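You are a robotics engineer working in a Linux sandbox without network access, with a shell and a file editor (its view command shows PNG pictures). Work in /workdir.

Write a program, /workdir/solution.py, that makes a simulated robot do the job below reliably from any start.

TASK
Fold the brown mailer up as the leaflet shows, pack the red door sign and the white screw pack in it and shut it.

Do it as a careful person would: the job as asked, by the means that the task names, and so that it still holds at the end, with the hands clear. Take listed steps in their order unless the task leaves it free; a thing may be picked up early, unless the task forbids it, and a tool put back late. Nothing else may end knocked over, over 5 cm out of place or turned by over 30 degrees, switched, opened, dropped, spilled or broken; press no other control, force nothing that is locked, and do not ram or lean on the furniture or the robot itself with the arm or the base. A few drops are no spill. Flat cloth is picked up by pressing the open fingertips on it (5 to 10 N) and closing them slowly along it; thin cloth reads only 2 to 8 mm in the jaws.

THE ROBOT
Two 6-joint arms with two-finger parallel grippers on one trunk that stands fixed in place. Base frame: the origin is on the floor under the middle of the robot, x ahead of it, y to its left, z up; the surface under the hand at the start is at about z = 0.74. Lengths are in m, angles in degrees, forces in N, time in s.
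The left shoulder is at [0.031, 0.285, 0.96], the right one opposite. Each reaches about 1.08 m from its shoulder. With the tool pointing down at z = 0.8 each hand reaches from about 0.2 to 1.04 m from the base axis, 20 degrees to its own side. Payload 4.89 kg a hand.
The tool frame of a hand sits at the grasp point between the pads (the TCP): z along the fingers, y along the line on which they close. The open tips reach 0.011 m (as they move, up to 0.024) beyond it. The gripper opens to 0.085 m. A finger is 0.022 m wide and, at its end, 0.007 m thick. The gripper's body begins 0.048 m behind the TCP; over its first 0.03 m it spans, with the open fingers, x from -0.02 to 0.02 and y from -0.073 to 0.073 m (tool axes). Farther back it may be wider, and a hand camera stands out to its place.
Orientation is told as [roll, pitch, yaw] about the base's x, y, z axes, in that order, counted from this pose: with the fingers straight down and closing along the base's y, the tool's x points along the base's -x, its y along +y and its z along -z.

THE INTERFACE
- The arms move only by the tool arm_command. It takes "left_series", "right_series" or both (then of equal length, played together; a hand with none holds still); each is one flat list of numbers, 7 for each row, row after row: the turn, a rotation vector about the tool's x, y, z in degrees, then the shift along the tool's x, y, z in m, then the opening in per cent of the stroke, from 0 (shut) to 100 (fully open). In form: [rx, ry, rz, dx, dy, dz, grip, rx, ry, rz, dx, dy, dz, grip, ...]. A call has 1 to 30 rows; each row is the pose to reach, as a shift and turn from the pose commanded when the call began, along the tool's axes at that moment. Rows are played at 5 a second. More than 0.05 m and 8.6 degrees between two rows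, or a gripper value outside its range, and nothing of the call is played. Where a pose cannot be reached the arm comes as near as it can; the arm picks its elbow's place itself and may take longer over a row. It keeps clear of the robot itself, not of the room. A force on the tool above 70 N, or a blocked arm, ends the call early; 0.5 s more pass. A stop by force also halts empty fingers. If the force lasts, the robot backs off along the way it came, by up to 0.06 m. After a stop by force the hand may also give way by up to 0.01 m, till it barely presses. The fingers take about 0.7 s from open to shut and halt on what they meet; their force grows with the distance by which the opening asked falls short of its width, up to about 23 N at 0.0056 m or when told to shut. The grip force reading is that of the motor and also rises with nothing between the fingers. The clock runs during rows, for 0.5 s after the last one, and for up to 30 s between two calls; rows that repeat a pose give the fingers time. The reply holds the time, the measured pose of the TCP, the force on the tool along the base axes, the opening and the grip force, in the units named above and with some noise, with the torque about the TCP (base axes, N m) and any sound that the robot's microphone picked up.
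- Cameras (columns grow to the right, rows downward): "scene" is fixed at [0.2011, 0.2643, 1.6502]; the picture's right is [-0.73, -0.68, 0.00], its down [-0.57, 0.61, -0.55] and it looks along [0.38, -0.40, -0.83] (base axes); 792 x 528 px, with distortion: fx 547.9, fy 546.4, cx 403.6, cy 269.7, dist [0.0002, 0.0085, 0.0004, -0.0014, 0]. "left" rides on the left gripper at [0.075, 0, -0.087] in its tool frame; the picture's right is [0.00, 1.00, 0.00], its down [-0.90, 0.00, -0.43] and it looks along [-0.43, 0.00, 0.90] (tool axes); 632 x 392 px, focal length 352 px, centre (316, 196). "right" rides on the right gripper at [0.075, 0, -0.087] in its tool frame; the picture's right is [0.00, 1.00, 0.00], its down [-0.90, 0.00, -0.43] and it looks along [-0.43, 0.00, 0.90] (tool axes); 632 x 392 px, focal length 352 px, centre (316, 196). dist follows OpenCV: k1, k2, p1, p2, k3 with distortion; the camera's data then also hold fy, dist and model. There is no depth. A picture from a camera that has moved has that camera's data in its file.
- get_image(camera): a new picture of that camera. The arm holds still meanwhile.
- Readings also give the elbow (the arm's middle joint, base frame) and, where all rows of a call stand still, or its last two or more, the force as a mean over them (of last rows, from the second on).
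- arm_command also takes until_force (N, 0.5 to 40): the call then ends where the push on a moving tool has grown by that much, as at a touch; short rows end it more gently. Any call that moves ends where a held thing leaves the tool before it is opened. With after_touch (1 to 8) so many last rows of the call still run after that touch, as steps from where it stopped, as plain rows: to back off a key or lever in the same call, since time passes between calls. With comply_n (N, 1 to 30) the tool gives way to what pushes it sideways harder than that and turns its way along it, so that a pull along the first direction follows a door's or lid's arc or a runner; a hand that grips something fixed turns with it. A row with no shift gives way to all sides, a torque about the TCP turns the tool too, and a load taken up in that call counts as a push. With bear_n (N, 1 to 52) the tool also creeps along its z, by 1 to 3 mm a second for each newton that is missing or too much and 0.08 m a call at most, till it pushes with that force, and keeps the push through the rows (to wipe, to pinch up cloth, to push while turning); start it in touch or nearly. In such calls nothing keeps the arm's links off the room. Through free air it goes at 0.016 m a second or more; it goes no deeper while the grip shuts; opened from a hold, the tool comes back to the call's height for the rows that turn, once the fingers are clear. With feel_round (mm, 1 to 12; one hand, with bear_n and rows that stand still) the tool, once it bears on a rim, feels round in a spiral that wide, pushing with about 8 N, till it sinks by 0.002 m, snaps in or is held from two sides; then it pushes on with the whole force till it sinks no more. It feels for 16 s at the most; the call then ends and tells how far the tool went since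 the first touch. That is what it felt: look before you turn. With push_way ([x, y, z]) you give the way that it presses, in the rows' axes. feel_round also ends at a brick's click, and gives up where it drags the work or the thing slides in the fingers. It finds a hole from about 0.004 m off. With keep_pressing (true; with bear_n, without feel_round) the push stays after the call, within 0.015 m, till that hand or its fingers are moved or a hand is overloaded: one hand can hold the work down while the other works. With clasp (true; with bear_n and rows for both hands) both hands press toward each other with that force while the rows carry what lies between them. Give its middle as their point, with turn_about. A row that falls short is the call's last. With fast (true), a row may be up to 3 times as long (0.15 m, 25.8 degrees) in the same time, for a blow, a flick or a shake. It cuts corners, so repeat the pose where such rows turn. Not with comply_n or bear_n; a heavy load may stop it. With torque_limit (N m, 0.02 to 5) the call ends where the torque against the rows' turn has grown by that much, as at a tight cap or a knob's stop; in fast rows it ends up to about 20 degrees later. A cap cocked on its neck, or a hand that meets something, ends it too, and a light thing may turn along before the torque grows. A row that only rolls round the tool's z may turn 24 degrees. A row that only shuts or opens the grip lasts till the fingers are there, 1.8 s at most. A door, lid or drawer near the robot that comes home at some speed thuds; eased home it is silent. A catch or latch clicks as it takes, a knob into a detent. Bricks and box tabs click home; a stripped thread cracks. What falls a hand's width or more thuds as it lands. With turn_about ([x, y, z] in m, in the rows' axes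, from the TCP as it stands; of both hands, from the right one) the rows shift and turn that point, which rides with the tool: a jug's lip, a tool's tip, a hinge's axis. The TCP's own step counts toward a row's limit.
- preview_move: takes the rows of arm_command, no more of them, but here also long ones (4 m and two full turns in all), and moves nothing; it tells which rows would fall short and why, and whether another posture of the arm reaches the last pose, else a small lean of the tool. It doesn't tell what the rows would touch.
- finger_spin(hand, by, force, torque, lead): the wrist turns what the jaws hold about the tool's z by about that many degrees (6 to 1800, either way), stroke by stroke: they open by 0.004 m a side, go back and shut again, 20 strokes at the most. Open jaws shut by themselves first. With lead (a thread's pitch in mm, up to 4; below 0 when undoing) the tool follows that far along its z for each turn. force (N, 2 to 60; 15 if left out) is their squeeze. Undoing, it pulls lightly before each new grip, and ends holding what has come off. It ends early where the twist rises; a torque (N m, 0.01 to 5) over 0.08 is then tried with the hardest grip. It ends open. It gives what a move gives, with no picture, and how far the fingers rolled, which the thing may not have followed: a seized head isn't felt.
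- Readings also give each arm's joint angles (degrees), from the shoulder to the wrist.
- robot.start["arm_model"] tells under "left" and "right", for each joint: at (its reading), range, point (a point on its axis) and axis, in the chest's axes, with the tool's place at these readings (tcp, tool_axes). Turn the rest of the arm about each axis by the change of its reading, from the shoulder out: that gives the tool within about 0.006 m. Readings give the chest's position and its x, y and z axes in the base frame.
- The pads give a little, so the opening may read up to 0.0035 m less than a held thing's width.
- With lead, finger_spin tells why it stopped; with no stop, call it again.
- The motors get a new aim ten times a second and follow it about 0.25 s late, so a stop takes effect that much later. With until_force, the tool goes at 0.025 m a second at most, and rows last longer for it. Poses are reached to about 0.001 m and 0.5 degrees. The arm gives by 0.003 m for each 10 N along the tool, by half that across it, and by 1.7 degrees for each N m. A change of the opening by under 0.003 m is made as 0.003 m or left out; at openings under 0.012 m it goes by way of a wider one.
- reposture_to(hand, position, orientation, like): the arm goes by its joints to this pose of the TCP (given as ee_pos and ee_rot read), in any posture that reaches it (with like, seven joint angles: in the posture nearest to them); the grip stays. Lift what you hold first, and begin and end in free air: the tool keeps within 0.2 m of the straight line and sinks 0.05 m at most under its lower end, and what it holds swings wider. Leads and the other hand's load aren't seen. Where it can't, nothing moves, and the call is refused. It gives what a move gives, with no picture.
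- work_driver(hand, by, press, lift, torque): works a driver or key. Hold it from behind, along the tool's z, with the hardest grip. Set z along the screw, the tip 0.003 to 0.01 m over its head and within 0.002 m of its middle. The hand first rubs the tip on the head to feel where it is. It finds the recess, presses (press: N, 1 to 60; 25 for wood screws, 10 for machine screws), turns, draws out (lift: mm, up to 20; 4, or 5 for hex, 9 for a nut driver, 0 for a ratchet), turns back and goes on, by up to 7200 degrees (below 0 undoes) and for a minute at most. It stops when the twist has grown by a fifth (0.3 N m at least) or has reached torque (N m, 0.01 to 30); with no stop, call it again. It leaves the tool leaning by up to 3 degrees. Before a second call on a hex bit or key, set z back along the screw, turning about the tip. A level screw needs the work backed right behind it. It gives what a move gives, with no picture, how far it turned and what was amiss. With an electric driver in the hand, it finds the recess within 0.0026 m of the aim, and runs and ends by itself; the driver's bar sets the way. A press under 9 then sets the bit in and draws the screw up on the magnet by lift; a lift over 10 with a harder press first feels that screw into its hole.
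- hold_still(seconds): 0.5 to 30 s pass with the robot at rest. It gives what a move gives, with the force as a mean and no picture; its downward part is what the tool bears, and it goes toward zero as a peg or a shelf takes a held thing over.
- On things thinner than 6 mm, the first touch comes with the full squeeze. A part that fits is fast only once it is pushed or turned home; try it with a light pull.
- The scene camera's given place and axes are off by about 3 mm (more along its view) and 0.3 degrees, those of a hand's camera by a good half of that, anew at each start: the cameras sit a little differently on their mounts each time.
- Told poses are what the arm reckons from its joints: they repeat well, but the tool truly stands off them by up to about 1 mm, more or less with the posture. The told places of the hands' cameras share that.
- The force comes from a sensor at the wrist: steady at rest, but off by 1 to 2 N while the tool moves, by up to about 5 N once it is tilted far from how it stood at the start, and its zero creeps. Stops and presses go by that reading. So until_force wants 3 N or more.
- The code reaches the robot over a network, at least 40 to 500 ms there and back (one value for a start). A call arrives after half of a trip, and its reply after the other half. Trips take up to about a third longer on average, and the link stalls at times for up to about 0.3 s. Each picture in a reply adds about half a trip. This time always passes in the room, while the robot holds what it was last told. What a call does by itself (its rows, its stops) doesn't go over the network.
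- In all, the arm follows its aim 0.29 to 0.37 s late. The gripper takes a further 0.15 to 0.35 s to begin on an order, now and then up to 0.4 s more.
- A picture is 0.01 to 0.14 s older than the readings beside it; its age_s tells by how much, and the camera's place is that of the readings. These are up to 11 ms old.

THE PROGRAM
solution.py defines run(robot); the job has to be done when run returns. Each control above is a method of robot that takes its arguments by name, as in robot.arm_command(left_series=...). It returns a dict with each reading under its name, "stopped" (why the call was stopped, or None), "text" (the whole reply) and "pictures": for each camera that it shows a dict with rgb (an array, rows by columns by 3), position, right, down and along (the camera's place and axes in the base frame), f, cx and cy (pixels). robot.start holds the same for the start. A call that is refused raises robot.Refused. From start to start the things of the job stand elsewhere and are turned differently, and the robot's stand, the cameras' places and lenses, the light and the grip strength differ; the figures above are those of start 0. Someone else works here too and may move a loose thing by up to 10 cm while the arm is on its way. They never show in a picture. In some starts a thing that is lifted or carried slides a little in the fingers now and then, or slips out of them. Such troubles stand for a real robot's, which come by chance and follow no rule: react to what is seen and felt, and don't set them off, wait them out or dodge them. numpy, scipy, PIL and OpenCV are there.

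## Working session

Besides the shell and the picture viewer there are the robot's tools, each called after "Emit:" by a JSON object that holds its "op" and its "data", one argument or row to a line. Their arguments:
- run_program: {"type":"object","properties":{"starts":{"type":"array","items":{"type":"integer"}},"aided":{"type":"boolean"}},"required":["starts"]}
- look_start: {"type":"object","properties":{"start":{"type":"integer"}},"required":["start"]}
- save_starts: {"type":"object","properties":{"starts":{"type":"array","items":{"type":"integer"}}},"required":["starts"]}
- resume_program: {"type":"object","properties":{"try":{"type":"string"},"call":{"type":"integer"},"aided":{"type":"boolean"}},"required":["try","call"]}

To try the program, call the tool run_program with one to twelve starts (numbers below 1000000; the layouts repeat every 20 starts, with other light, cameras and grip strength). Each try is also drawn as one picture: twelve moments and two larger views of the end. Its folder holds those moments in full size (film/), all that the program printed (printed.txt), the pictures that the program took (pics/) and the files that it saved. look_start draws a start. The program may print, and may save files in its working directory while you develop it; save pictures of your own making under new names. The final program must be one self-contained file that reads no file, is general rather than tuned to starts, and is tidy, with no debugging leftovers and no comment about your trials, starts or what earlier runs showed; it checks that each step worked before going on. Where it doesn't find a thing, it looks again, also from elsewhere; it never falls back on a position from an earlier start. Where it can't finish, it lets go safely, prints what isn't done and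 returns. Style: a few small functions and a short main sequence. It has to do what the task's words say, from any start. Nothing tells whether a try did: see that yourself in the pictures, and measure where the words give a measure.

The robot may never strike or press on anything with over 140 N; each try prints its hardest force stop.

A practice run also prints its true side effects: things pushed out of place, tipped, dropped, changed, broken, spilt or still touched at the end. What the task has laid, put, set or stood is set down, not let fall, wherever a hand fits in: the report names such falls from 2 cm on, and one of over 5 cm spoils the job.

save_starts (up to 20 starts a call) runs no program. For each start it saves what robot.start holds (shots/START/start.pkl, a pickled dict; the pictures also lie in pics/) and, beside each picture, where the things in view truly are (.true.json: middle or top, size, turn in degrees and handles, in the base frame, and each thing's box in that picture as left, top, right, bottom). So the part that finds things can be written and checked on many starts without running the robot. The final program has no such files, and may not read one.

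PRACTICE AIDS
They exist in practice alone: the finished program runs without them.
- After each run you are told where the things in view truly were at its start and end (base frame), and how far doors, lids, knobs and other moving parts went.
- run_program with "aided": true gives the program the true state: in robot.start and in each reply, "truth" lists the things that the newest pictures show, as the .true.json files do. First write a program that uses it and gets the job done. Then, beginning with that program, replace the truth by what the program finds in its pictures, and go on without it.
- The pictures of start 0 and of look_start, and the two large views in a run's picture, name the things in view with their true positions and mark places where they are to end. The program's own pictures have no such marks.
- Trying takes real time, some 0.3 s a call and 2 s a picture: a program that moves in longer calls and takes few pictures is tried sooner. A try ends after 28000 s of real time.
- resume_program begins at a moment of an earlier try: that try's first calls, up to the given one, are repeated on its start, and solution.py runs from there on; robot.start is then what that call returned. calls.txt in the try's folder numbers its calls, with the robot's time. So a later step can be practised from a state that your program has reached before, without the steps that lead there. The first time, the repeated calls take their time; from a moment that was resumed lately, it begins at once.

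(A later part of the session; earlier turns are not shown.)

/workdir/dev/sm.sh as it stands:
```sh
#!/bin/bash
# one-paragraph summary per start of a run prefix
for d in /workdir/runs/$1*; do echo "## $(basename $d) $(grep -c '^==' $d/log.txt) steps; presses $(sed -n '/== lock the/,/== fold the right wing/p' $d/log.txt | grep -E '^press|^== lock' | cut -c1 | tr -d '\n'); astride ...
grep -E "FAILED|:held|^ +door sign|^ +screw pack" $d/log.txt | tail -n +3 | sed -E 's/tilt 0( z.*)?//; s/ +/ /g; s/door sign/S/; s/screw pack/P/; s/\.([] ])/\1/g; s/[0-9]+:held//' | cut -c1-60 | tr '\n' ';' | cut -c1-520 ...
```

Emit:
{"op": "run_program", "data": {
  "starts": [31,34,35,37,38,39,52,56,13],
  "aided": true
}}

```text
start 31: the program ran to its end; ended at 715 s after 277 calls; force stops 0; side effects: none; picture: runs/053_start31/film.png
truly, at the start (base frame, m): brown mailer middle [0.541, -0.008, 0.741], turned -139.0 degrees; red door sign middle [0.551, 0.286, 0.748], turned 137.0 degrees; brown mailer inside top [0.544, -0.011, 0.743], turned -139.0 degrees; white screw pack middle [0.565, -0.359, 0.748], turned -81.0 degrees; brown mailer left front ear middle [0.576, 0.137, 0.741], turned to -0.0 degrees (shut 90.0, open 0.0); brown mailer tuck flap middle [0.709, -0.204, 0.741], turned to -0.0 degrees (shut 90.0, open 0.0); brown mailer right lid wing middle [0.573, -0.212, 0.741], turned to 0.0 degrees (shut 90.0, open 0.0); brown mailer left inner wall middle [0.688, 0.118, 0.741], turned to 0.0 degrees (shut 90.0, open 0.0); brown mailer left wall top middle [0.663, 0.097, 0.741], turned to 0.0 degrees (shut 90.0, open 0.0); brown mailer left outer wall middle [0.638, 0.076, 0.741], turned to -0.0 degrees (shut 90.0, open 0.0); brown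 mailer front wall middle [0.484, 0.059, 0.741], turned to 0.0 degrees (shut 90.0, open 0.0); brown mailer lid middle [0.655, -0.141, 0.741], turned to -0.0 degrees (shut 90.0, open 0.0); brown mailer right back ear middle [0.506, -0.153, 0.741], turned to 0.0 degrees (shut 90.0, open 0.0); orange t-shirt middle [0.697, -0.64, 0.775], its own corners (two of the hem, then the upper outer ends) [[0.616, -0.635, 0.742], [0.692, -0.617, 0.741], [0.713, -0.738, 0.741], [0.636, -0.567, 0.743]], the middle of its top edge [0.789, -0.693, 0.742], 17% lying open; brown mailer back wall middle [0.599, -0.075, 0.741], turned to -0.0 degrees (shut 90.0, open 0.0); brown mailer left back ear middle [0.69, 0.005, 0.741], turned to 0.0 degrees (shut 90.0, open 0.0)
truly, at the end (base frame, m): brown mailer left wall top middle [0.538, 0.045, 0.801], turned to 83.3 degrees (shut 90.0, open 0.0); brown mailer right wall top middle [0.54, -0.146, 0.801], turned to 83.9 degrees (shut 90.0, open 0.0); brown mailer left lid wing middle [0.538, 0.035, 0.777], turned to 95.2 degrees (shut 90.0, open 0.0); brown mailer left outer wall middle [0.538, 0.048, 0.771], turned to 89.6 degrees (shut 90.0, open 0.0); brown mailer right lid wing middle [0.54, -0.136, 0.776], turned to 94.8 degrees (shut 90.0, open 0.0); brown mailer left inner wall middle [0.538, 0.041, 0.772], turned to 96.0 degrees (shut 90.0, open 0.0); brown mailer right outer wall middle [0.54, -0.149, 0.771], turned to 89.6 degrees (shut 90.0, open 0.0); brown mailer right inner wall middle [0.539, -0.142, 0.772], turned to 95.4 degrees (shut 90.0, open 0.0); brown mailer lid middle [0.539, -0.05, 0.798], turned to 91.2 degrees (shut 90.0, open 0.0); brown mailer back wall middle [0.597, -0.05, 0.771], turned to 91.1 degrees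 (shut 90.0, open 0.0); brown mailer front wall middle [0.479, -0.051, 0.771], turned to 89.3 degrees (shut 90.0, open 0.0); brown mailer tuck flap middle [0.482, -0.051, 0.77], turned to 88.4 degrees (shut 90.0, open 0.0)
truly, parts that move: brown mailer left front ear turns from 90 (shut) to 0 (open) degrees: -0 at the start, -26.5 to 150 on the way, 89.5 at the end; brown mailer tuck flap turns from 90 (shut) to 0 (open) degrees: -0 at the start, -0 to 108.1 on the way, 88.4 at the end; brown mailer right lid wing turns from 90 (shut) to 0 (open) degrees: 0 at the start, 0 to 161.2 on the way, 94.8 at the end; brown mailer left inner wall turns from 90 (shut) to 0 (open) degrees: 0 at the start, 0 to 137.1 on the way, 96 at the end; brown mailer left wall top turns from 90 (shut) to 0 (open) degrees: 0 at the start, -1.3 to 85.3 on the way, 83.3 at the end; brown mailer left outer wall turns from 90 (shut) to 0 (open) degrees: -0 at the start, -0.1 to 90.5 on the way, 89.6 at the end; brown mailer front wall turns from 90 (shut) to 0 (open) degrees: 0 at the start, 0 to 145.9 on the way, 89.3 at the end; brown mailer lid turns from 90 (shut) to 0 (open) degrees: -0 at the start, -47.7 to 91.2 on the way, 91.2 at the end

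start 34: the program ran to its end; ended at 675 s after 282 calls; force stops 0; side effects: none; picture: runs/053_start34/film.png
truly, at the start (base frame, m): brown mailer middle [0.446, 0.034, 0.741], turned -32.0 degrees; red door sign middle [0.483, 0.395, 0.748], turned 6.0 degrees; brown mailer inside top [0.448, 0.037, 0.743], turned -32.0 degrees; white screw pack middle [0.547, -0.236, 0.748], turned -70.0 degrees; brown mailer right inner wall middle [0.61, -0.069, 0.741], turned to 0.0 degrees (shut 90.0, open 0.0); brown mailer right wall top middle [0.582, -0.052, 0.741], turned to 0.0 degrees (shut 90.0, open 0.0); brown mailer right front ear middle [0.502, -0.104, 0.741], turned to -0.0 degrees (shut 90.0, open 0.0); brown mailer right outer wall middle [0.554, -0.034, 0.741], turned to -0.0 degrees (shut 90.0, open 0.0); brown mailer tuck flap middle [0.584, 0.253, 0.741], turned to -0.0 degrees (shut 90.0, open 0.0); brown mailer right back ear middle [0.595, 0.043, 0.741], turned to 0.0 degrees (shut 90.0, open 0.0); mailer leaflet middle [0.899, -0.017, 0.873], turned -78.0 degrees; brown mailer front wall middle [0.399, -0.041, 0.741], turned to 0.0 degrees (shut 90.0, open 0.0); brown mailer lid middle [0.54, 0.182, 0.741], turned to -0.0 degrees (shut 90.0, open 0.0); brown mailer right lid wing middle [0.632, 0.125, 0.741], turned to 0.0 degrees (shut 90.0, open 0.0); brown mailer back wall middle [0.493, 0.109, 0.741], turned to -0.0 degrees (shut 90.0, open 0.0); brown mailer left lid wing middle [0.448, 0.241, 0.741], turned to 0.0 degrees (shut 90.0, open 0.0)
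truly, at the end (base frame, m): brown mailer left wall top middle [0.532, 0.18, 0.8], turned to 91.1 degrees (shut 90.0, open 0.0); brown mailer right wall top middle [0.53, -0.011, 0.801], turned to 82.9 degrees (shut 90.0, open 0.0); brown mailer left lid wing middle [0.532, 0.169, 0.777], turned to 95.2 degrees (shut 90.0, open 0.0); brown mailer left outer wall middle [0.532, 0.183, 0.771], turned to 89.5 degrees (shut 90.0, open 0.0); brown mailer right lid wing middle [0.531, -0.001, 0.776], turned to 94.3 degrees (shut 90.0, open 0.0); brown mailer right outer wall middle [0.53, -0.014, 0.771], turned to 89.6 degrees (shut 90.0, open 0.0); brown mailer left inner wall middle [0.532, 0.176, 0.771], turned to 88.2 degrees (shut 90.0, open 0.0); brown mailer right inner wall middle [0.53, -0.007, 0.772], turned to 96.3 degrees (shut 90.0, open 0.0); brown mailer lid middle [0.532, 0.084, 0.798], turned to 91.3 degrees (shut 90.0, open 0.0); brown mailer back wall middle [0.59, 0.084, 0.771], turned to 91.0 degrees (shut 90.0, open 0.0); brown mailer front wall middle [0.472, 0.085, 0.771], turned to 89.3 degrees (shut 90.0, open 0.0); brown mailer tuck flap middle [0.475, 0.085, 0.77], turned to 88.3 degrees (shut 90.0, open 0.0); mailer leaflet middle [0.899, -0.017, 0.873], turned -78.0 degrees
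truly, parts that move: brown mailer right inner wall turns from 90 (shut) to 0 (open) degrees: 0 at the start, 0 to 125.9 on the way, 96.3 at the end; brown mailer right wall top turns from 90 (shut) to 0 (open) degrees: 0 at the start, -1.2 to 84.9 on the way, 82.9 at the end; brown mailer right front ear turns from 90 (shut) to 0 (open) degrees: -0 at the start, -26 to 147.2 on the way, 89.5 at the end; brown mailer right outer wall turns from 90 (shut) to 0 (open) degrees: -0 at the start, -0.1 to 90.5 on the way, 89.6 at the end; brown mailer tuck flap turns from 90 (shut) to 0 (open) degrees: -0 at the start, -0 to 108.1 on the way, 88.3 at the end; brown mailer right back ear turns from 90 (shut) to 0 (open) degrees: 0 at the start, -12.4 to 145.7 on the way, 89.5 at the end; brown mailer front wall turns from 90 (shut) to 0 (open) degrees: 0 at the start, 0 to 145.7 on the way, 89.3 at the end; brown mailer lid turns from 90 (shut) to 0 (open) degrees: -0 at the start, -47.5 to 91.3 on the way, 91.3 at the end

start 35: the program ran to its end; ended at 637 s after 272 calls; force stops 0; side effects: none; picture: runs/053_start35/film.png
truly, at the start (base frame, m): brown mailer middle [0.382, -0.105, 0.741], turned -100.0 degrees; red door sign middle [0.451, 0.269, 0.748], turned 24.0 degrees; brown mailer inside top [0.386, -0.105, 0.743], turned -100.0 degrees; white screw pack middle [0.451, -0.409, 0.748], turned -67.0 degrees; brown mailer right lid wing middle [0.536, -0.243, 0.741], turned to 0.0 degrees (shut 90.0, open 0.0); brown mailer left inner wall middle [0.416, 0.085, 0.741], turned to 0.0 degrees (shut 90.0, open 0.0); brown mailer left back ear middle [0.489, -0.001, 0.741], turned to 0.0 degrees (shut 90.0, open 0.0); brown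 mailer left wall top middle [0.411, 0.054, 0.741], turned to 0.0 degrees (shut 90.0, open 0.0); brown mailer right back ear middle [0.446, -0.239, 0.741], turned to 0.0 degrees (shut 90.0, open 0.0); brown mailer left lid wing middle [0.575, -0.029, 0.741], turned to 0.0 degrees (shut 90.0, open 0.0); brown mailer left outer wall middle [0.405, 0.021, 0.741], turned to -0.0 degrees (shut 90.0, open 0.0); brown mailer tuck flap middle [0.636, -0.151, 0.741], turned to -0.0 degrees (shut 90.0, open 0.0); brown mailer lid middle [0.555, -0.136, 0.741], turned to -0.0 degrees (shut 90.0, open 0.0); mailer leaflet middle [0.858, -0.188, 0.873], turned -99.0 degrees; brown mailer right inner wall middle [0.347, -0.295, 0.741], turned to 0.0 degrees (shut 90.0, open 0.0); brown mailer right wall top middle [0.353, -0.263, 0.741], turned to 0.0 degrees (shut 90.0, open 0.0)
truly, at the end (base frame, m): brown mailer left wall top middle [0.524, 0.016, 0.801], turned to 81.3 degrees (shut 90.0, open 0.0); brown mailer right wall top middle [0.524, -0.174, 0.801], turned to 85.7 degrees (shut 90.0, open 0.0); brown mailer left lid wing middle [0.524, 0.006, 0.777], turned to 95.4 degrees (shut 90.0, open 0.0); brown mailer left outer wall middle [0.524, 0.019, 0.771], turned to 89.6 degrees (shut 90.0, open 0.0); brown mailer right lid wing middle [0.524, -0.164, 0.777], turned to 95.4 degrees (shut 90.0, open 0.0); brown mailer left inner wall middle [0.524, 0.012, 0.773], turned to 97.9 degrees (shut 90.0, open 0.0); brown mailer right outer wall middle [0.524, -0.178, 0.771], turned to 89.5 degrees (shut 90.0, open 0.0); brown mailer right inner wall middle [0.524, -0.17, 0.772], turned to 93.6 degrees (shut 90.0, open 0.0); brown mailer lid middle [0.525, -0.079, 0.798],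 turned to 91.1 degrees (shut 90.0, open 0.0); brown mailer back wall middle [0.583, -0.079, 0.771], turned to 91.2 degrees (shut 90.0, open 0.0); brown mailer front wall middle [0.465, -0.079, 0.771], turned to 89.2 degrees (shut 90.0, open 0.0); brown mailer tuck flap middle [0.468, -0.079, 0.77], turned to 88.5 degrees (shut 90.0, open 0.0); mailer leaflet middle [0.858, -0.188, 0.873], turned -99.0 degrees
truly, parts that move: brown mailer right lid wing turns from 90 (shut) to 0 (open) degrees: 0 at the start, 0 to 161.9 on the way, 95.4 at the end; brown mailer left inner wall turns from 90 (shut) to 0 (open) degrees: 0 at the start, 0 to 133.2 on the way, 97.9 at the end; brown mailer left back ear turns from 90 (shut) to 0 (open) degrees: 0 at the start, -11.9 to 148.9 on the way, 89.5 at the end; brown mailer left wall top turns from 90 (shut) to 0 (open) degrees: 0 at the start, -1.3 to 82.8 on the way, 81.3 at the end; brown mailer right back ear turns from 90 (shut) to 0 (open) degrees: 0 at the start, -11.9 to 147.6 on the way, 89.5 at the end; brown mailer left lid wing turns from 90 (shut) to 0 (open) degrees: 0 at the start, 0 to 162.2 on the way, 95.4 at the end; brown mailer left outer wall turns from 90 (shut) to 0 (open) degrees: -0 at the start, -0.1 to 90.5 on the way, 89.6 at the end; brown mailer tuck flap turns from 90 (shut) to 0 (open) degrees: -0 at the start, -0 to 108.2 on the way, 88.5 at the end

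start 37: the program ran to its end; ended at 681 s after 287 calls; force stops 0; side effects: none; picture: runs/053_start37/film.png
truly, at the start (base frame, m): brown mailer middle [0.494, 0.092, 0.741], turned -115.0 degrees; red door sign middle [0.532, 0.383, 0.748], turned 13.0 degrees; brown mailer inside top [0.497, 0.09, 0.743], turned -115.0 degrees; white screw pack middle [0.5, -0.235, 0.748], turned -74.0 degrees; brown mailer right lid wing middle [0.608, -0.081, 0.741], turned to 0.0 degrees (shut 90.0, open 0.0); brown mailer left inner wall middle [0.575, 0.267, 0.741], turned to 0.0 degrees (shut 90.0, open 0.0); brown mailer left wall top middle [0.561, 0.238, 0.741], turned to 0.0 degrees (shut 90.0, open 0.0); brown mailer right back ear middle [0.522, -0.055, 0.741], turned to 0.0 degrees (shut 90.0, open 0.0); brown mailer tuck flap middle [0.729, -0.017, 0.741], turned to -0.0 degrees (shut 90.0, open 0.0); brown mailer lid middle [0.653, 0.018, 0.741], turned to -0.0 degrees (shut 90.0, open 0.0); brown mailer left outer wall middle [0.547, 0.208, 0.741], turned to -0.0 degrees (shut 90.0, open 0.0); brown mailer left front ear middle [0.465, 0.238, 0.741], turned to -0.0 degrees (shut 90.0, open 0.0); brown mailer left back ear middle [0.624, 0.165, 0.741], turned to 0.0 degrees (shut 90.0, open 0.0); brown mailer back wall middle [0.574, 0.055, 0.741], turned to -0.0 degrees (shut 90.0, open 0.0); brown mailer right wall top middle [0.426, -0.054, 0.741], turned to 0.0 degrees (shut 90.0, open 0.0); brown mailer right inner wall middle [0.413, -0.083, 0.741], turned to 0.0 degrees (shut 90.0, open 0.0)
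truly, at the end (base frame, m): brown mailer right wall top middle [0.533, -0.021, 0.801], turned to 84.2 degrees (shut 90.0, open 0.0); brown mailer left wall top middle [0.534, 0.169, 0.801], turned to 82.5 degrees (shut 90.0, open 0.0); brown mailer right lid wing middle [0.533, -0.011, 0.777], turned to 95.4 degrees (shut 90.0, open 0.0); brown mailer left lid wing middle [0.534, 0.159, 0.777], turned to 94.6 degrees (shut 90.0, open 0.0); brown mailer right outer wall middle [0.533, -0.025, 0.771], turned to 89.6 degrees (shut 90.0, open 0.0); brown mailer left outer wall middle [0.534, 0.172, 0.771], turned to 89.6 degrees (shut 90.0, open 0.0); brown mailer right inner wall middle [0.533, -0.018, 0.772], turned to 95.1 degrees (shut 90.0, open 0.0); brown mailer left inner wall middle [0.534, 0.165, 0.772], turned to 96.8 degrees (shut 90.0, open 0.0); brown mailer lid middle [0.534, 0.074, 0.798], turned to 91.1 degrees (shut 90.0, open 0.0); brown mailer back wall middle [0.592, 0.074, 0.771], turned to 91.2 degrees (shut 90.0, open 0.0); brown mailer front wall middle [0.474, 0.074, 0.771], turned to 89.2 degrees (shut 90.0, open 0.0); brown mailer tuck flap middle [0.477, 0.074, 0.77], turned to 88.5 degrees (shut 90.0, open 0.0)
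truly, parts that move: brown mailer right lid wing turns from 90 (shut) to 0 (open) degrees: 0 at the start, 0 to 161.6 on the way, 95.4 at the end; brown mailer left inner wall turns from 90 (shut) to 0 (open) degrees: 0 at the start, 0 to 135.6 on the way, 96.8 at the end; brown mailer left wall top turns from 90 (shut) to 0 (open) degrees: 0 at the start, -1.2 to 83.5 on the way, 82.5 at the end; brown mailer right back ear turns from 90 (shut) to 0 (open) degrees: 0 at the start, -12.3 to 148.6 on the way, 89.5 at the end; brown mailer tuck flap turns from 90 (shut) to 0 (open) degrees: -0 at the start, -0 to 108.8 on the way, 88.5 at the end; brown mailer lid turns from 90 (shut) to 0 (open) degrees: -0 at the start, -45.2 to 91.1 on the way, 91.1 at the end; brown mailer left outer wall turns from 90 (shut) to 0 (open) degrees: -0 at the start, -0.1 to 90.5 on the way, 89.6 at the end; brown mailer left front ear turns from 90 (shut) to 0 (open) degrees: -0 at the start, -27.9 to 148.1 on the way, 89.5 at the end
pack the door sign: the door sign is not in the fingers

start 38: the program ran to its end; ended at 684 s after 289 calls; force stops 0; side effects: none; picture: runs/053_start38/film.png
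truly, at the start (base frame, m): brown mailer middle [0.502, -0.056, 0.741], turned -79.0 degrees; red door sign middle [0.586, 0.223, 0.748], turned 40.0 degrees; brown mailer inside top [0.505, -0.056, 0.743], turned -79.0 degrees; white screw pack middle [0.566, -0.458, 0.748], turned -104.0 degrees; brown mailer left back ear middle [0.565, 0.079, 0.741], turned to 0.0 degrees (shut 90.0, open 0.0); brown mailer left outer wall middle [0.478, 0.07, 0.741], turned to -0.0 degrees (shut 90.0, open 0.0); brown mailer left wall top middle [0.472, 0.102, 0.741], turned to 0.0 degrees (shut 90.0, open 0.0); brown mailer left inner wall middle [0.466, 0.134, 0.741], turned to 0.0 degrees (shut 90.0, open 0.0); brown mailer left lid wing middle [0.655, 0.083, 0.741], turned to 0.0 degrees (shut 90.0, open 0.0); brown mailer back wall middle [0.589, -0.04, 0.741], turned to -0.0 degrees (shut 90.0, open 0.0); brown mailer left front ear middle [0.394, 0.047, 0.741], turned to -0.0 degrees (shut 90.0, open 0.0); brown mailer right inner wall middle [0.537, -0.246, 0.741], turned to 0.0 degrees (shut 90.0, open 0.0); brown mailer lid middle [0.674, -0.024, 0.741], turned to -0.0 degrees (shut 90.0, open 0.0); brown mailer right wall top middle [0.531, -0.214, 0.741], turned to 0.0 degrees (shut 90.0, open 0.0); brown mailer right back ear middle [0.609, -0.159, 0.741], turned to 0.0 degrees (shut 90.0, open 0.0); brown mailer right outer wall middle [0.525, -0.182, 0.741], turned to -0.0 degrees (shut 90.0, open 0.0)
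truly, at the end (base frame, m): brown mailer left wall top middle [0.533, -0.004, 0.801], turned to 87.6 degrees (shut 90.0, open 0.0); brown mailer right wall top middle [0.536, -0.194, 0.801], turned to 85.4 degrees (shut 90.0, open 0.0); brown mailer left lid wing middle [0.534, -0.013, 0.776], turned to 93.0 degrees (shut 90.0, open 0.0); brown mailer right lid wing middle [0.536, -0.185, 0.776], turned to 93.8 degrees (shut 90.0, open 0.0); brown mailer left outer wall middle [0.533, -0.001, 0.771], turned to 89.5 degrees (shut 90.0, open 0.0); brown mailer right outer wall middle [0.536, -0.198, 0.771], turned to 89.5 degrees (shut 90.0, open 0.0); brown mailer left inner wall middle [0.534, -0.008, 0.772], turned to 91.7 degrees (shut 90.0, open 0.0); brown mailer right inner wall middle [0.536, -0.191, 0.772], turned to 93.9 degrees (shut 90.0, open 0.0); brown mailer lid middle [0.535, -0.099, 0.798], turned to 91.0 degrees (shut 90.0, open 0.0); brown mailer back wall middle [0.593, -0.099, 0.771], turned to 91.3 degrees (shut 90.0, open 0.0); brown mailer front wall middle [0.475, -0.1, 0.771], turned to 89.1 degrees (shut 90.0, open 0.0); brown mailer tuck flap middle [0.478, -0.1, 0.77], turned to 88.5 degrees (shut 90.0, open 0.0); mailer leaflet middle [0.929, -0.248, 0.873], turned -79.0 degrees
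truly, parts that move: brown mailer left back ear turns from 90 (shut) to 0 (open) degrees: 0 at the start, -12 to 146.7 on the way, 89.5 at the end; brown mailer left outer wall turns from 90 (shut) to 0 (open) degrees: -0 at the start, -0.1 to 90.5 on the way, 89.5 at the end; brown mailer left wall top turns from 90 (shut) to 0 (open) degrees: 0 at the start, -1.2 to 88.3 on the way, 87.6 at the end; brown mailer left inner wall turns from 90 (shut) to 0 (open) degrees: 0 at the start, 0 to 134.5 on the way, 91.7 at the end; brown mailer left lid wing turns from 90 (shut) to 0 (open) degrees: 0 at the start, 0 to 158.5 on the way, 93 at the end; brown mailer back wall turns from 90 (shut) to 0 (open) degrees: -0 at the start, -0 to 141.7 on the way, 91.3 at the end; brown mailer left front ear turns from 90 (shut) to 0 (open) degrees: -0 at the start, -27.4 to 149.9 on the way, 89.5 at the end; brown mailer right inner wall turns from 90 (shut) to 0 (open) degrees: 0 at the start, 0 to 123.8 on the way, 93.9 at the end
pack the screw pack: the screw pack is not in the fingers

start 39: the program ran to its end; ended at 673 s after 295 calls; force stops 0; side effects: none; picture: runs/053_start39/film.png
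truly, at the start (base frame, m): brown mailer middle [0.49, -0.183, 0.741], turned -73.0 degrees; red door sign middle [0.493, 0.182, 0.748], turned -110.0 degrees; brown mailer inside top [0.494, -0.182, 0.743], turned -73.0 degrees; white screw pack middle [0.522, -0.468, 0.748], turned -121.0 degrees; brown mailer right inner wall middle [0.547, -0.368, 0.741], turned to 0.0 degrees (shut 90.0, open 0.0); brown mailer right wall top middle [0.538, -0.337, 0.741], turned to 0.0 degrees (shut 90.0, open 0.0); brown mailer right front ear middle [0.443, -0.325, 0.741], turned to -0.0 degrees (shut 90.0, open 0.0); brown mailer left back ear middle [0.538, -0.042, 0.741], turned to 0.0 degrees (shut 90.0, open 0.0); brown mailer right outer wall middle [0.528, -0.305, 0.741], turned to -0.0 degrees (shut 90.0, open 0.0); brown mailer left lid wing middle [0.627, -0.027, 0.741], turned to 0.0 degrees (shut 90.0, open 0.0); brown mailer left inner wall middle [0.433, 0.001, 0.741], turned to 0.0 degrees (shut 90.0, open 0.0); brown mailer left wall top middle [0.443, -0.029, 0.741], turned to 0.0 degrees (shut 90.0, open 0.0); brown mailer left outer wall middle [0.452, -0.061, 0.741], turned to -0.0 degrees (shut 90.0, open 0.0); brown mailer right back ear middle [0.609, -0.273, 0.741], turned to 0.0 degrees (shut 90.0, open 0.0); brown mailer lid middle [0.658, -0.131, 0.741], turned to -0.0 degrees (shut 90.0, open 0.0); brown mailer back wall middle [0.575, -0.157, 0.741], turned to -0.0 degrees (shut 90.0, open 0.0)
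truly, at the end (base frame, m): brown mailer left wall top middle [0.534, -0.006, 0.801], turned to 83.4 degrees (shut 90.0, open 0.0); brown mailer right wall top middle [0.534, -0.197, 0.801], turned to 82.2 degrees (shut 90.0, open 0.0); brown mailer left lid wing middle [0.534, -0.016, 0.777], turned to 94.5 degrees (shut 90.0, open 0.0); brown mailer right lid wing middle [0.534, -0.187, 0.776], turned to 93.9 degrees (shut 90.0, open 0.0); brown mailer left outer wall middle [0.534, -0.003, 0.771], turned to 89.6 degrees (shut 90.0, open 0.0); brown mailer right outer wall middle [0.534, -0.2, 0.771], turned to 89.6 degrees (shut 90.0, open 0.0); brown mailer left inner wall middle [0.534, -0.01, 0.772], turned to 95.8 degrees (shut 90.0, open 0.0); brown mailer right inner wall middle [0.534, -0.193, 0.772], turned to 97.0 degrees (shut 90.0, open 0.0); brown mailer lid middle [0.534, -0.102, 0.798], turned to 91.2 degrees (shut 90.0, open 0.0); brown mailer back wall middle [0.592, -0.102, 0.771], turned to 91.1 degrees (shut 90.0, open 0.0); brown mailer front wall middle [0.475, -0.101, 0.771], turned to 89.2 degrees (shut 90.0, open 0.0); brown mailer tuck flap middle [0.478, -0.101, 0.77], turned to 88.4 degrees (shut 90.0, open 0.0); mailer leaflet middle [0.878, -0.207, 0.873], turned -97.0 degrees
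truly, parts that move: brown mailer right inner wall turns from 90 (shut) to 0 (open) degrees: 0 at the start, 0 to 125.4 on the way, 97 at the end; brown mailer right wall top turns from 90 (shut) to 0 (open) degrees: 0 at the start, -1.1 to 82.6 on the way, 82.2 at the end; brown mailer right front ear turns from 90 (shut) to 0 (open) degrees: -0 at the start, -25 to 149.5 on the way, 89.5 at the end; brown mailer left back ear turns from 90 (shut) to 0 (open) degrees: 0 at the start, -12.3 to 147.9 on the way, 89.5 at the end; brown mailer right outer wall turns from 90 (shut) to 0 (open) degrees: -0 at the start, -0.1 to 90.5 on the way, 89.6 at the end; brown mailer left lid wing turns from 90 (shut) to 0 (open) degrees: 0 at the start, 0 to 160.4 on the way, 94.5 at the end; brown mailer left inner wall turns from 90 (shut) to 0 (open) degrees: 0 at the start, 0 to 136.3 on the way, 95.8 at the end; brown mailer left wall top turns from 90 (shut) to 0 (open) degrees: 0 at the start, -1.2 to 85.1 on the way, 83.4 at the end

start 52: the program ran to its end; ended at 667 s after 289 calls; force stops 0; side effects: none; picture: runs/053_start52/film.png
truly, at the start (base frame, m): brown mailer middle [0.46, -0.028, 0.741], turned -112.0 degrees; red door sign middle [0.495, 0.401, 0.748], turned 50.0 degrees; brown mailer inside top [0.464, -0.03, 0.743], turned -112.0 degrees; white screw pack middle [0.53, -0.288, 0.748], turned -61.0 degrees; brown mailer right lid wing middle [0.582, -0.196, 0.741], turned to 0.0 degrees (shut 90.0, open 0.0); brown mailer tuck flap middle [0.699, -0.126, 0.741], turned to -0.0 degrees (shut 90.0, open 0.0); brown mailer lid middle [0.622, -0.095, 0.741], turned to -0.0 degrees (shut 90.0, open 0.0); brown mailer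 right back ear middle [0.495, -0.173, 0.741], turned to 0.0 degrees (shut 90.0, open 0.0); brown mailer back wall middle [0.542, -0.062, 0.741], turned to -0.0 degrees (shut 90.0, open 0.0); brown mailer left inner wall middle [0.533, 0.151, 0.741], turned to 0.0 degrees (shut 90.0, open 0.0); brown mailer right outer wall middle [0.411, -0.147, 0.741], turned to -0.0 degrees (shut 90.0, open 0.0); brown mailer right wall top middle [0.399, -0.177, 0.741], turned to 0.0 degrees (shut 90.0, open 0.0); brown mailer left wall top middle [0.521, 0.121, 0.741], turned to 0.0 degrees (shut 90.0, open 0.0); brown mailer left lid wing middle [0.665, 0.005, 0.741], turned to 0.0 degrees (shut 90.0, open 0.0); brown mailer right inner wall middle [0.387, -0.207, 0.741], turned to 0.0 degrees (shut 90.0, open 0.0); brown mailer left outer wall middle [0.508, 0.09, 0.741], turned to -0.0 degrees (shut 90.0, open 0.0)
truly, at the end (base frame, m): brown mailer middle [0.533, 0.048, 0.741], turned -91.0 degrees; brown mailer right wall top middle [0.531, -0.047, 0.801], turned to 81.2 degrees (shut 90.0, open 0.0); brown mailer left wall top middle [0.535, 0.143, 0.801], turned to 83.5 degrees (shut 90.0, open 0.0); brown mailer right lid wing middle [0.531, -0.037, 0.777], turned to 95.9 degrees (shut 90.0, open 0.0); brown mailer left lid wing middle [0.535, 0.133, 0.776], turned to 94.2 degrees (shut 90.0, open 0.0); brown mailer right outer wall middle [0.531, -0.051, 0.771], turned to 89.6 degrees (shut 90.0, open 0.0); brown mailer left outer wall middle [0.535, 0.146, 0.771], turned to 89.6 degrees (shut 90.0, open 0.0); brown mailer right inner wall middle [0.531, -0.044, 0.773], turned to 98.0 degrees (shut 90.0, open 0.0); brown mailer left inner wall middle [0.535, 0.139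, 0.772], turned to 95.7 degrees (shut 90.0, open 0.0); brown mailer lid middle [0.533, 0.048, 0.798], turned to 91.3 degrees (shut 90.0, open 0.0); brown mailer back wall middle [0.591, 0.047, 0.771], turned to 91.0 degrees (shut 90.0, open 0.0); brown mailer front wall middle [0.473, 0.049, 0.771], turned to 89.3 degrees (shut 90.0, open 0.0); brown mailer tuck flap middle [0.476, 0.049, 0.77], turned to 88.3 degrees (shut 90.0, open 0.0); mailer leaflet middle [0.934, -0.082, 0.873], turned -86.0 degrees
truly, parts that move: brown mailer right lid wing turns from 90 (shut) to 0 (open) degrees: 0 at the start, 0 to 162.7 on the way, 95.9 at the end; brown mailer tuck flap turns from 90 (shut) to 0 (open) degrees: -0 at the start, -0 to 108.4 on the way, 88.3 at the end; brown mailer lid turns from 90 (shut) to 0 (open) degrees: -0 at the start, -47.1 to 91.3 on the way, 91.3 at the end; brown mailer right back ear turns from 90 (shut) to 0 (open) degrees: 0 at the start, -12.3 to 148.7 on the way, 89.5 at the end; brown mailer back wall turns from 90 (shut) to 0 (open) degrees: -0 at the start, -0 to 141.9 on the way, 91 at the end; brown mailer left inner wall turns from 90 (shut) to 0 (open) degrees: 0 at the start, 0 to 133 on the way, 95.7 at the end; brown mailer right outer wall turns from 90 (shut) to 0 (open) degrees: -0 at the start, -0.1 to 90.5 on the way, 89.6 at the end; brown mailer right wall top turns from 90 (shut) to 0 (open) degrees: 0 at the start, -1.3 to 81.7 on the way, 81.2 at the end
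pack the screw pack: the screw pack is not in the fingers

start 56: the program ran to its end; ended at 687 s after 284 calls; force stops 0; side effects: none; picture: runs/053_start56/film.png
truly, at the start (base frame, m): brown mailer middle [0.481, -0.008, 0.741], turned -102.0 degrees; red door sign middle [0.483, 0.35, 0.748], turned -62.0 degrees; brown mailer inside top [0.485, -0.009, 0.743], turned -102.0 degrees; white screw pack middle [0.547, -0.22, 0.748], turned -97.0 degrees; brown mailer right back ear middle [0.541, -0.145, 0.741], turned to 0.0 degrees (shut 90.0, open 0.0); brown mailer left inner wall middle [0.522, 0.18, 0.741], turned to 0.0 degrees (shut 90.0, open 0.0); brown mailer right outer wall middle [0.455, -0.134, 0.741], turned to -0.0 degrees (shut 90.0, open 0.0); brown mailer right wall top middle [0.448, -0.166, 0.741], turned to 0.0 degrees (shut 90.0, open 0.0); brown mailer right lid wing middle [0.632, -0.152, 0.741], turned to 0.0 degrees (shut 90.0, open 0.0); brown mailer right inner wall middle [0.441, -0.197, 0.741], turned to 0.0 degrees (shut 90.0, open 0.0); brown mailer left wall top middle [0.515, 0.149, 0.741], turned to 0.0 degrees (shut 90.0, open 0.0); brown mailer back wall middle [0.568, -0.027, 0.741], turned to -0.0 degrees (shut 90.0, open 0.0); brown mailer left outer wall middle [0.508, 0.117, 0.741], turned to -0.0 degrees (shut 90.0, open 0.0); brown mailer lid middle [0.653, -0.045, 0.741], turned to -0.0 degrees (shut 90.0, open 0.0); brown mailer left back ear middle [0.592, 0.092, 0.741], turned to 0.0 degrees (shut 90.0, open 0.0); brown mailer right front ear middle [0.371, -0.109, 0.741], turned to -0.0 degrees (shut 90.0, open 0.0)
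truly, at the end (base frame, m): brown mailer left wall top middle [0.541, 0.115, 0.801], turned to 83.4 degrees (shut 90.0, open 0.0); brown mailer right wall top middle [0.54, -0.075, 0.801], turned to 88.8 degrees (shut 90.0, open 0.0); brown mailer left lid wing middle [0.541, 0.105, 0.777], turned to 94.9 degrees (shut 90.0, open 0.0); brown mailer left outer wall middle [0.541, 0.118, 0.771], turned to 89.6 degrees (shut 90.0, open 0.0); brown mailer right lid wing middle [0.54, -0.065, 0.777], turned to 95.0 degrees (shut 90.0, open 0.0); brown mailer left inner wall middle [0.541, 0.111, 0.772], turned to 95.9 degrees (shut 90.0, open 0.0); brown mailer right outer wall middle [0.54, -0.079, 0.771], turned to 89.5 degrees (shut 90.0, open 0.0); brown mailer right inner wall middle [0.54, -0.071, 0.772], turned to 90.5 degrees (shut 90.0, open 0.0); brown mailer lid middle [0.541, 0.02, 0.798], turned to 91.1 degrees (shut 90.0, open 0.0); brown mailer back wall middle [0.599, 0.02, 0.771], turned to 91.2 degrees (shut 90.0, open 0.0); brown mailer front wall middle [0.481, 0.02, 0.771], turned to 89.2 degrees (shut 90.0, open 0.0); brown mailer tuck flap middle [0.484, 0.02, 0.77], turned to 88.5 degrees (shut 90.0, open 0.0); mailer leaflet middle [0.896, 0.066, 0.873], turned -93.0 degrees
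truly, parts that move: brown mailer right back ear turns from 90 (shut) to 0 (open) degrees: 0 at the start, -12.3 to 147.9 on the way, 89.5 at the end; brown mailer left inner wall turns from 90 (shut) to 0 (open) degrees: 0 at the start, 0 to 134.3 on the way, 95.9 at the end; brown mailer right outer wall turns from 90 (shut) to 0 (open) degrees: -0 at the start, -0.1 to 90.4 on the way, 89.5 at the end; brown mailer right wall top turns from 90 (shut) to 0 (open) degrees: 0 at the start, -1.3 to 89.4 on the way, 88.8 at the end; brown mailer right lid wing turns from 90 (shut) to 0 (open) degrees: 0 at the start, 0 to 161.1 on the way, 95 at the end; brown mailer right inner wall turns from 90 (shut) to 0 (open) degrees: 0 at the start, 0 to 123.7 on the way, 90.5 at the end; brown mailer left wall top turns from 90 (shut) to 0 (open) degrees: 0 at the start, -1.1 to 84.7 on the way, 83.4 at the end; brown mailer back wall turns from 90 (shut) to 0 (open) degrees: -0 at the start, -0 to 141.8 on the way, 91.2 at the end

start 13: the program ran to its end; ended at 697 s after 290 calls; force stops 0; side effects: none; picture: runs/053_start13/film.png
truly, at the start (base frame, m): brown mailer middle [0.388, -0.05, 0.741], turned -49.0 degrees; red door sign middle [0.448, 0.252, 0.748], turned 172.0 degrees; brown mailer inside top [0.391, -0.048, 0.743], turned -49.0 degrees; white screw pack middle [0.492, -0.394, 0.748], turned -89.0 degrees; brown mailer tuck flap middle [0.584, 0.118, 0.741], turned to -0.0 degrees (shut 90.0, open 0.0); brown mailer lid middle [0.521, 0.064, 0.741], turned to -0.0 degrees (shut 90.0, open 0.0); brown mailer left lid wing middle [0.451, 0.147, 0.741], turned to 0.0 degrees (shut 90.0, open 0.0); brown mailer right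 lid wing middle [0.593, -0.018, 0.741], turned to 0.0 degrees (shut 90.0, open 0.0); brown mailer right inner wall middle [0.514, -0.197, 0.741], turned to 0.0 degrees (shut 90.0, open 0.0); brown mailer back wall middle [0.455, 0.007, 0.741], turned to -0.0 degrees (shut 90.0, open 0.0); brown mailer right wall top middle [0.493, -0.172, 0.741], turned to 0.0 degrees (shut 90.0, open 0.0); brown mailer left back ear middle [0.375, 0.098, 0.741], turned to 0.0 degrees (shut 90.0, open 0.0); brown mailer right outer wall middle [0.471, -0.147, 0.741], turned to -0.0 degrees (shut 90.0, open 0.0); brown mailer right front ear middle [0.401, -0.199, 0.741], turned to -0.0 degrees (shut 90.0, open 0.0); brown mailer right back ear middle [0.533, -0.085, 0.741], turned to 0.0 degrees (shut 90.0, open 0.0); brown mailer left outer wall middle [0.305, 0.047, 0.741], turned to -0.0 degrees (shut 90.0, open 0.0)
truly, at the end (base frame, m): brown mailer right wall top middle [0.534, -0.166, 0.801], turned to 87.6 degrees (shut 90.0, open 0.0); brown mailer left wall top middle [0.529, 0.024, 0.801], turned to 81.2 degrees (shut 90.0, open 0.0); brown mailer right lid wing middle [0.534, -0.156, 0.776], turned to 94.5 degrees (shut 90.0, open 0.0); brown mailer right outer wall middle [0.534, -0.169, 0.771], turned to 89.5 degrees (shut 90.0, open 0.0); brown mailer left lid wing middle [0.529, 0.014, 0.777], turned to 94.8 degrees (shut 90.0, open 0.0); brown mailer right inner wall middle [0.534, -0.162, 0.772], turned to 91.7 degrees (shut 90.0, open 0.0); brown mailer left outer wall middle [0.529, 0.028, 0.771], turned to 89.6 degrees (shut 90.0, open 0.0); brown mailer left inner wall middle [0.529, 0.021, 0.773], turned to 98.0 degrees (shut 90.0, open 0.0); brown mailer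 lid middle [0.532, -0.071, 0.798], turned to 91.2 degrees (shut 90.0, open 0.0); brown mailer back wall middle [0.59, -0.069, 0.771], turned to 91.1 degrees (shut 90.0, open 0.0); brown mailer front wall middle [0.472, -0.072, 0.771], turned to 89.3 degrees (shut 90.0, open 0.0); brown mailer tuck flap middle [0.475, -0.072, 0.77], turned to 88.4 degrees (shut 90.0, open 0.0); mailer leaflet middle [0.892, -0.161, 0.873], turned -82.0 degrees
truly, parts that move: brown mailer tuck flap turns from 90 (shut) to 0 (open) degrees: -0 at the start, -0 to 109.2 on the way, 88.4 at the end; brown mailer lid turns from 90 (shut) to 0 (open) degrees: -0 at the start, -47.3 to 91.2 on the way, 91.2 at the end; brown mailer left lid wing turns from 90 (shut) to 0 (open) degrees: 0 at the start, 0 to 160.4 on the way, 94.8 at the end; brown mailer right lid wing turns from 90 (shut) to 0 (open) degrees: 0 at the start, 0 to 160.2 on the way, 94.5 at the end; brown mailer right inner wall turns from 90 (shut) to 0 (open) degrees: 0 at the start, 0 to 123.8 on the way, 91.7 at the end; brown mailer back wall turns from 90 (shut) to 0 (open) degrees: -0 at the start, -0 to 141.8 on the way, 91.1 at the end; brown mailer right wall top turns from 90 (shut) to 0 (open) degrees: 0 at the start, -1.2 to 88.3 on the way, 87.6 at the end; brown mailer left back ear turns from 90 (shut) to 0 (open) degrees: 0 at the start, -12.3 to 146.2 on the way, 89.5 at the end
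pack the door sign: the door sign is not in the fingers
```

```bash
cd /workdir/dev; ./sm.sh 053
```

```text
## 053_start13 18 steps; presses =pp=p; astride  ro=90 lo=90; left:2 force:0  2 == set the mailer square; 2 == pack the door sign;
 S [-324 -74] 81 err [-1 -0] ;FAILED the S is not in the fingers; S [-314 18] 81 err [-1 -0] ; True -2.0 true -0.7 ; S [-2 0] 0 err [-1 1] ; S [ 1 30] 0 err [1 1] ; P [320 -46] 178 err [-0 3] ; True 3.0 true -0.0 ; P [ -1 -22] 180 err [1 1] ;

## 053_start31 17 steps; presses =pp=p; astride  ro=90 lo=90; left:1 force:0  2 == set the mailer square;
 S [-337 18] 47 err [ 0 -1] ; True -3.0 true -0.2 ; S [-3 1] 0 err [ 2 -0] ; S [ 1 29] 0 err [ 2 -1] ; P [306 25] 188 err [0 1] ; True 1.0 true 0.4 ; P [ -0 -25] 179 err [ 0 -1] ;

## 053_start34 17 steps; presses =pppp=pp; astride  ro=90 lo=90; left:1 force:0  2 == set the mailer square;
 S [-309 -48] 96 err [ 1 -2] ; True -2.0 true 1.2 ; S [-1 -0] 0 err [ 1 -2] ; S [ 1 28] 0 err [ 1 -2] ; P [319 19] 201 err [-0 -0] ; True 2.0 true -0.3 ; P [ 1 -24] 180 err [-0 -1] ;

## 053_start35 16 steps; presses =pp=p; astride  ro=90 lo=90; left:3 force:0 
 S [-347 -68] 114 err [ 1 -2] ; True -2.0 true 0.7 ; S [-2 1] 0 err [ 1 -1] ; S [ 0 28] -1 err [ 1 -1] ; P [329 -73] 202 err [ 2 -0] ; True 4.0 true 2.4 tilt 2; P [ 1 -23] 179 err [ 2 -1] ;

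## 053_start37 18 steps; presses =pp=p; astride  ro=90 lo=89; left:0 force:0  2 == set the mailer square; 2 == pack the door sign;
 S [-308 0] 104 err [ 2 -1] ;FAILED the S is not in the fingers; S [-339 24] 103 err [ 1 -2] ; True -3.0 true 0.0 ; S [-4 1] 0 err [1 1] ; S [-0 29] 1 err [2 1] ; P [307 -30] 196 err [1 2] ; True 1.0 true 0.4 ; P [ 0 -25] 180 err [1 1] ;

## 053_start38 18 steps; presses =pp=pp; astride  ro=89 lo=90; left:3 force:0  2 == set the mailer square; 2 == pack the screw pack;
 S [-323 58] 130 err [3 0] ; True -1.0 true 1.7 ; S [-2 -1] -1 err [-0 -1] ; S [-1 29] 2 err [0 0] ; P [356 28] 164 err [-1 2] ;FAILED the P is not in the fingers; P [391 -32] 164 err [-1 2] ; True 3.0 true -1.9 ; P [ 1 -21] 179 err [ 0 -1] ;

## 053_start39 18 steps; presses =pp=p; astride  ro=90 lo=90; left:1 force:0  2 == set the mailer square;
 True -5.0 true -1.7 ; S [-372 118] 73 err [ 1 -3] ; P [281 -54] 133 err [-1 1] ; S [-310 -43] 90 err [-0 -2] ; True -5.0 true -1.0 ; S [-4 -0] 0 err [ 1 -0] ; S [-0 30] 0 err [2 0] ; P [365 -10] 150 err [-0 1] ; True -0.0 true -1.1 ; P [ 0 -24] 180 err [ 1 -0] ;

## 053_start52 18 steps; presses =ppp=p; astride  ro=89 lo=90; left:4 force:0  2 == set the mailer square; 2 == pack the screw pack;
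 S [-353 -39] 140 err [2 1] ; True -5.0 true -4.2 ; S [-3 -0] 0 err [1 1] ; S [-1 29] 1 err [1 2] ; P [335 6] 211 err [0 2] ;FAILED the P is not in the fingers; P [ 53 -156] 180 err [1 1] ; True 3.0 true 0.6 ; P [ -1 -23] 180 err [0 2] ;

## 053_start56 17 steps; presses =pp=pp; astride  ro=90 lo=90; left:1 force:0 
 True 1.0 true 1.5 ; P [263 123] 282 err [-0 -1] ; S [-331 -58] 29 err [1 2] ; True -3.0 true -0.5 ; S [0 0] 0 err [-0 -2] ; S [-0 29] 0 err [ 1 -2] ; P [311 10] 270 err [-1 0] ; True -1.0 true -1.7 ; P [ 0 -25] 180 err [ 0 -1] ;
```

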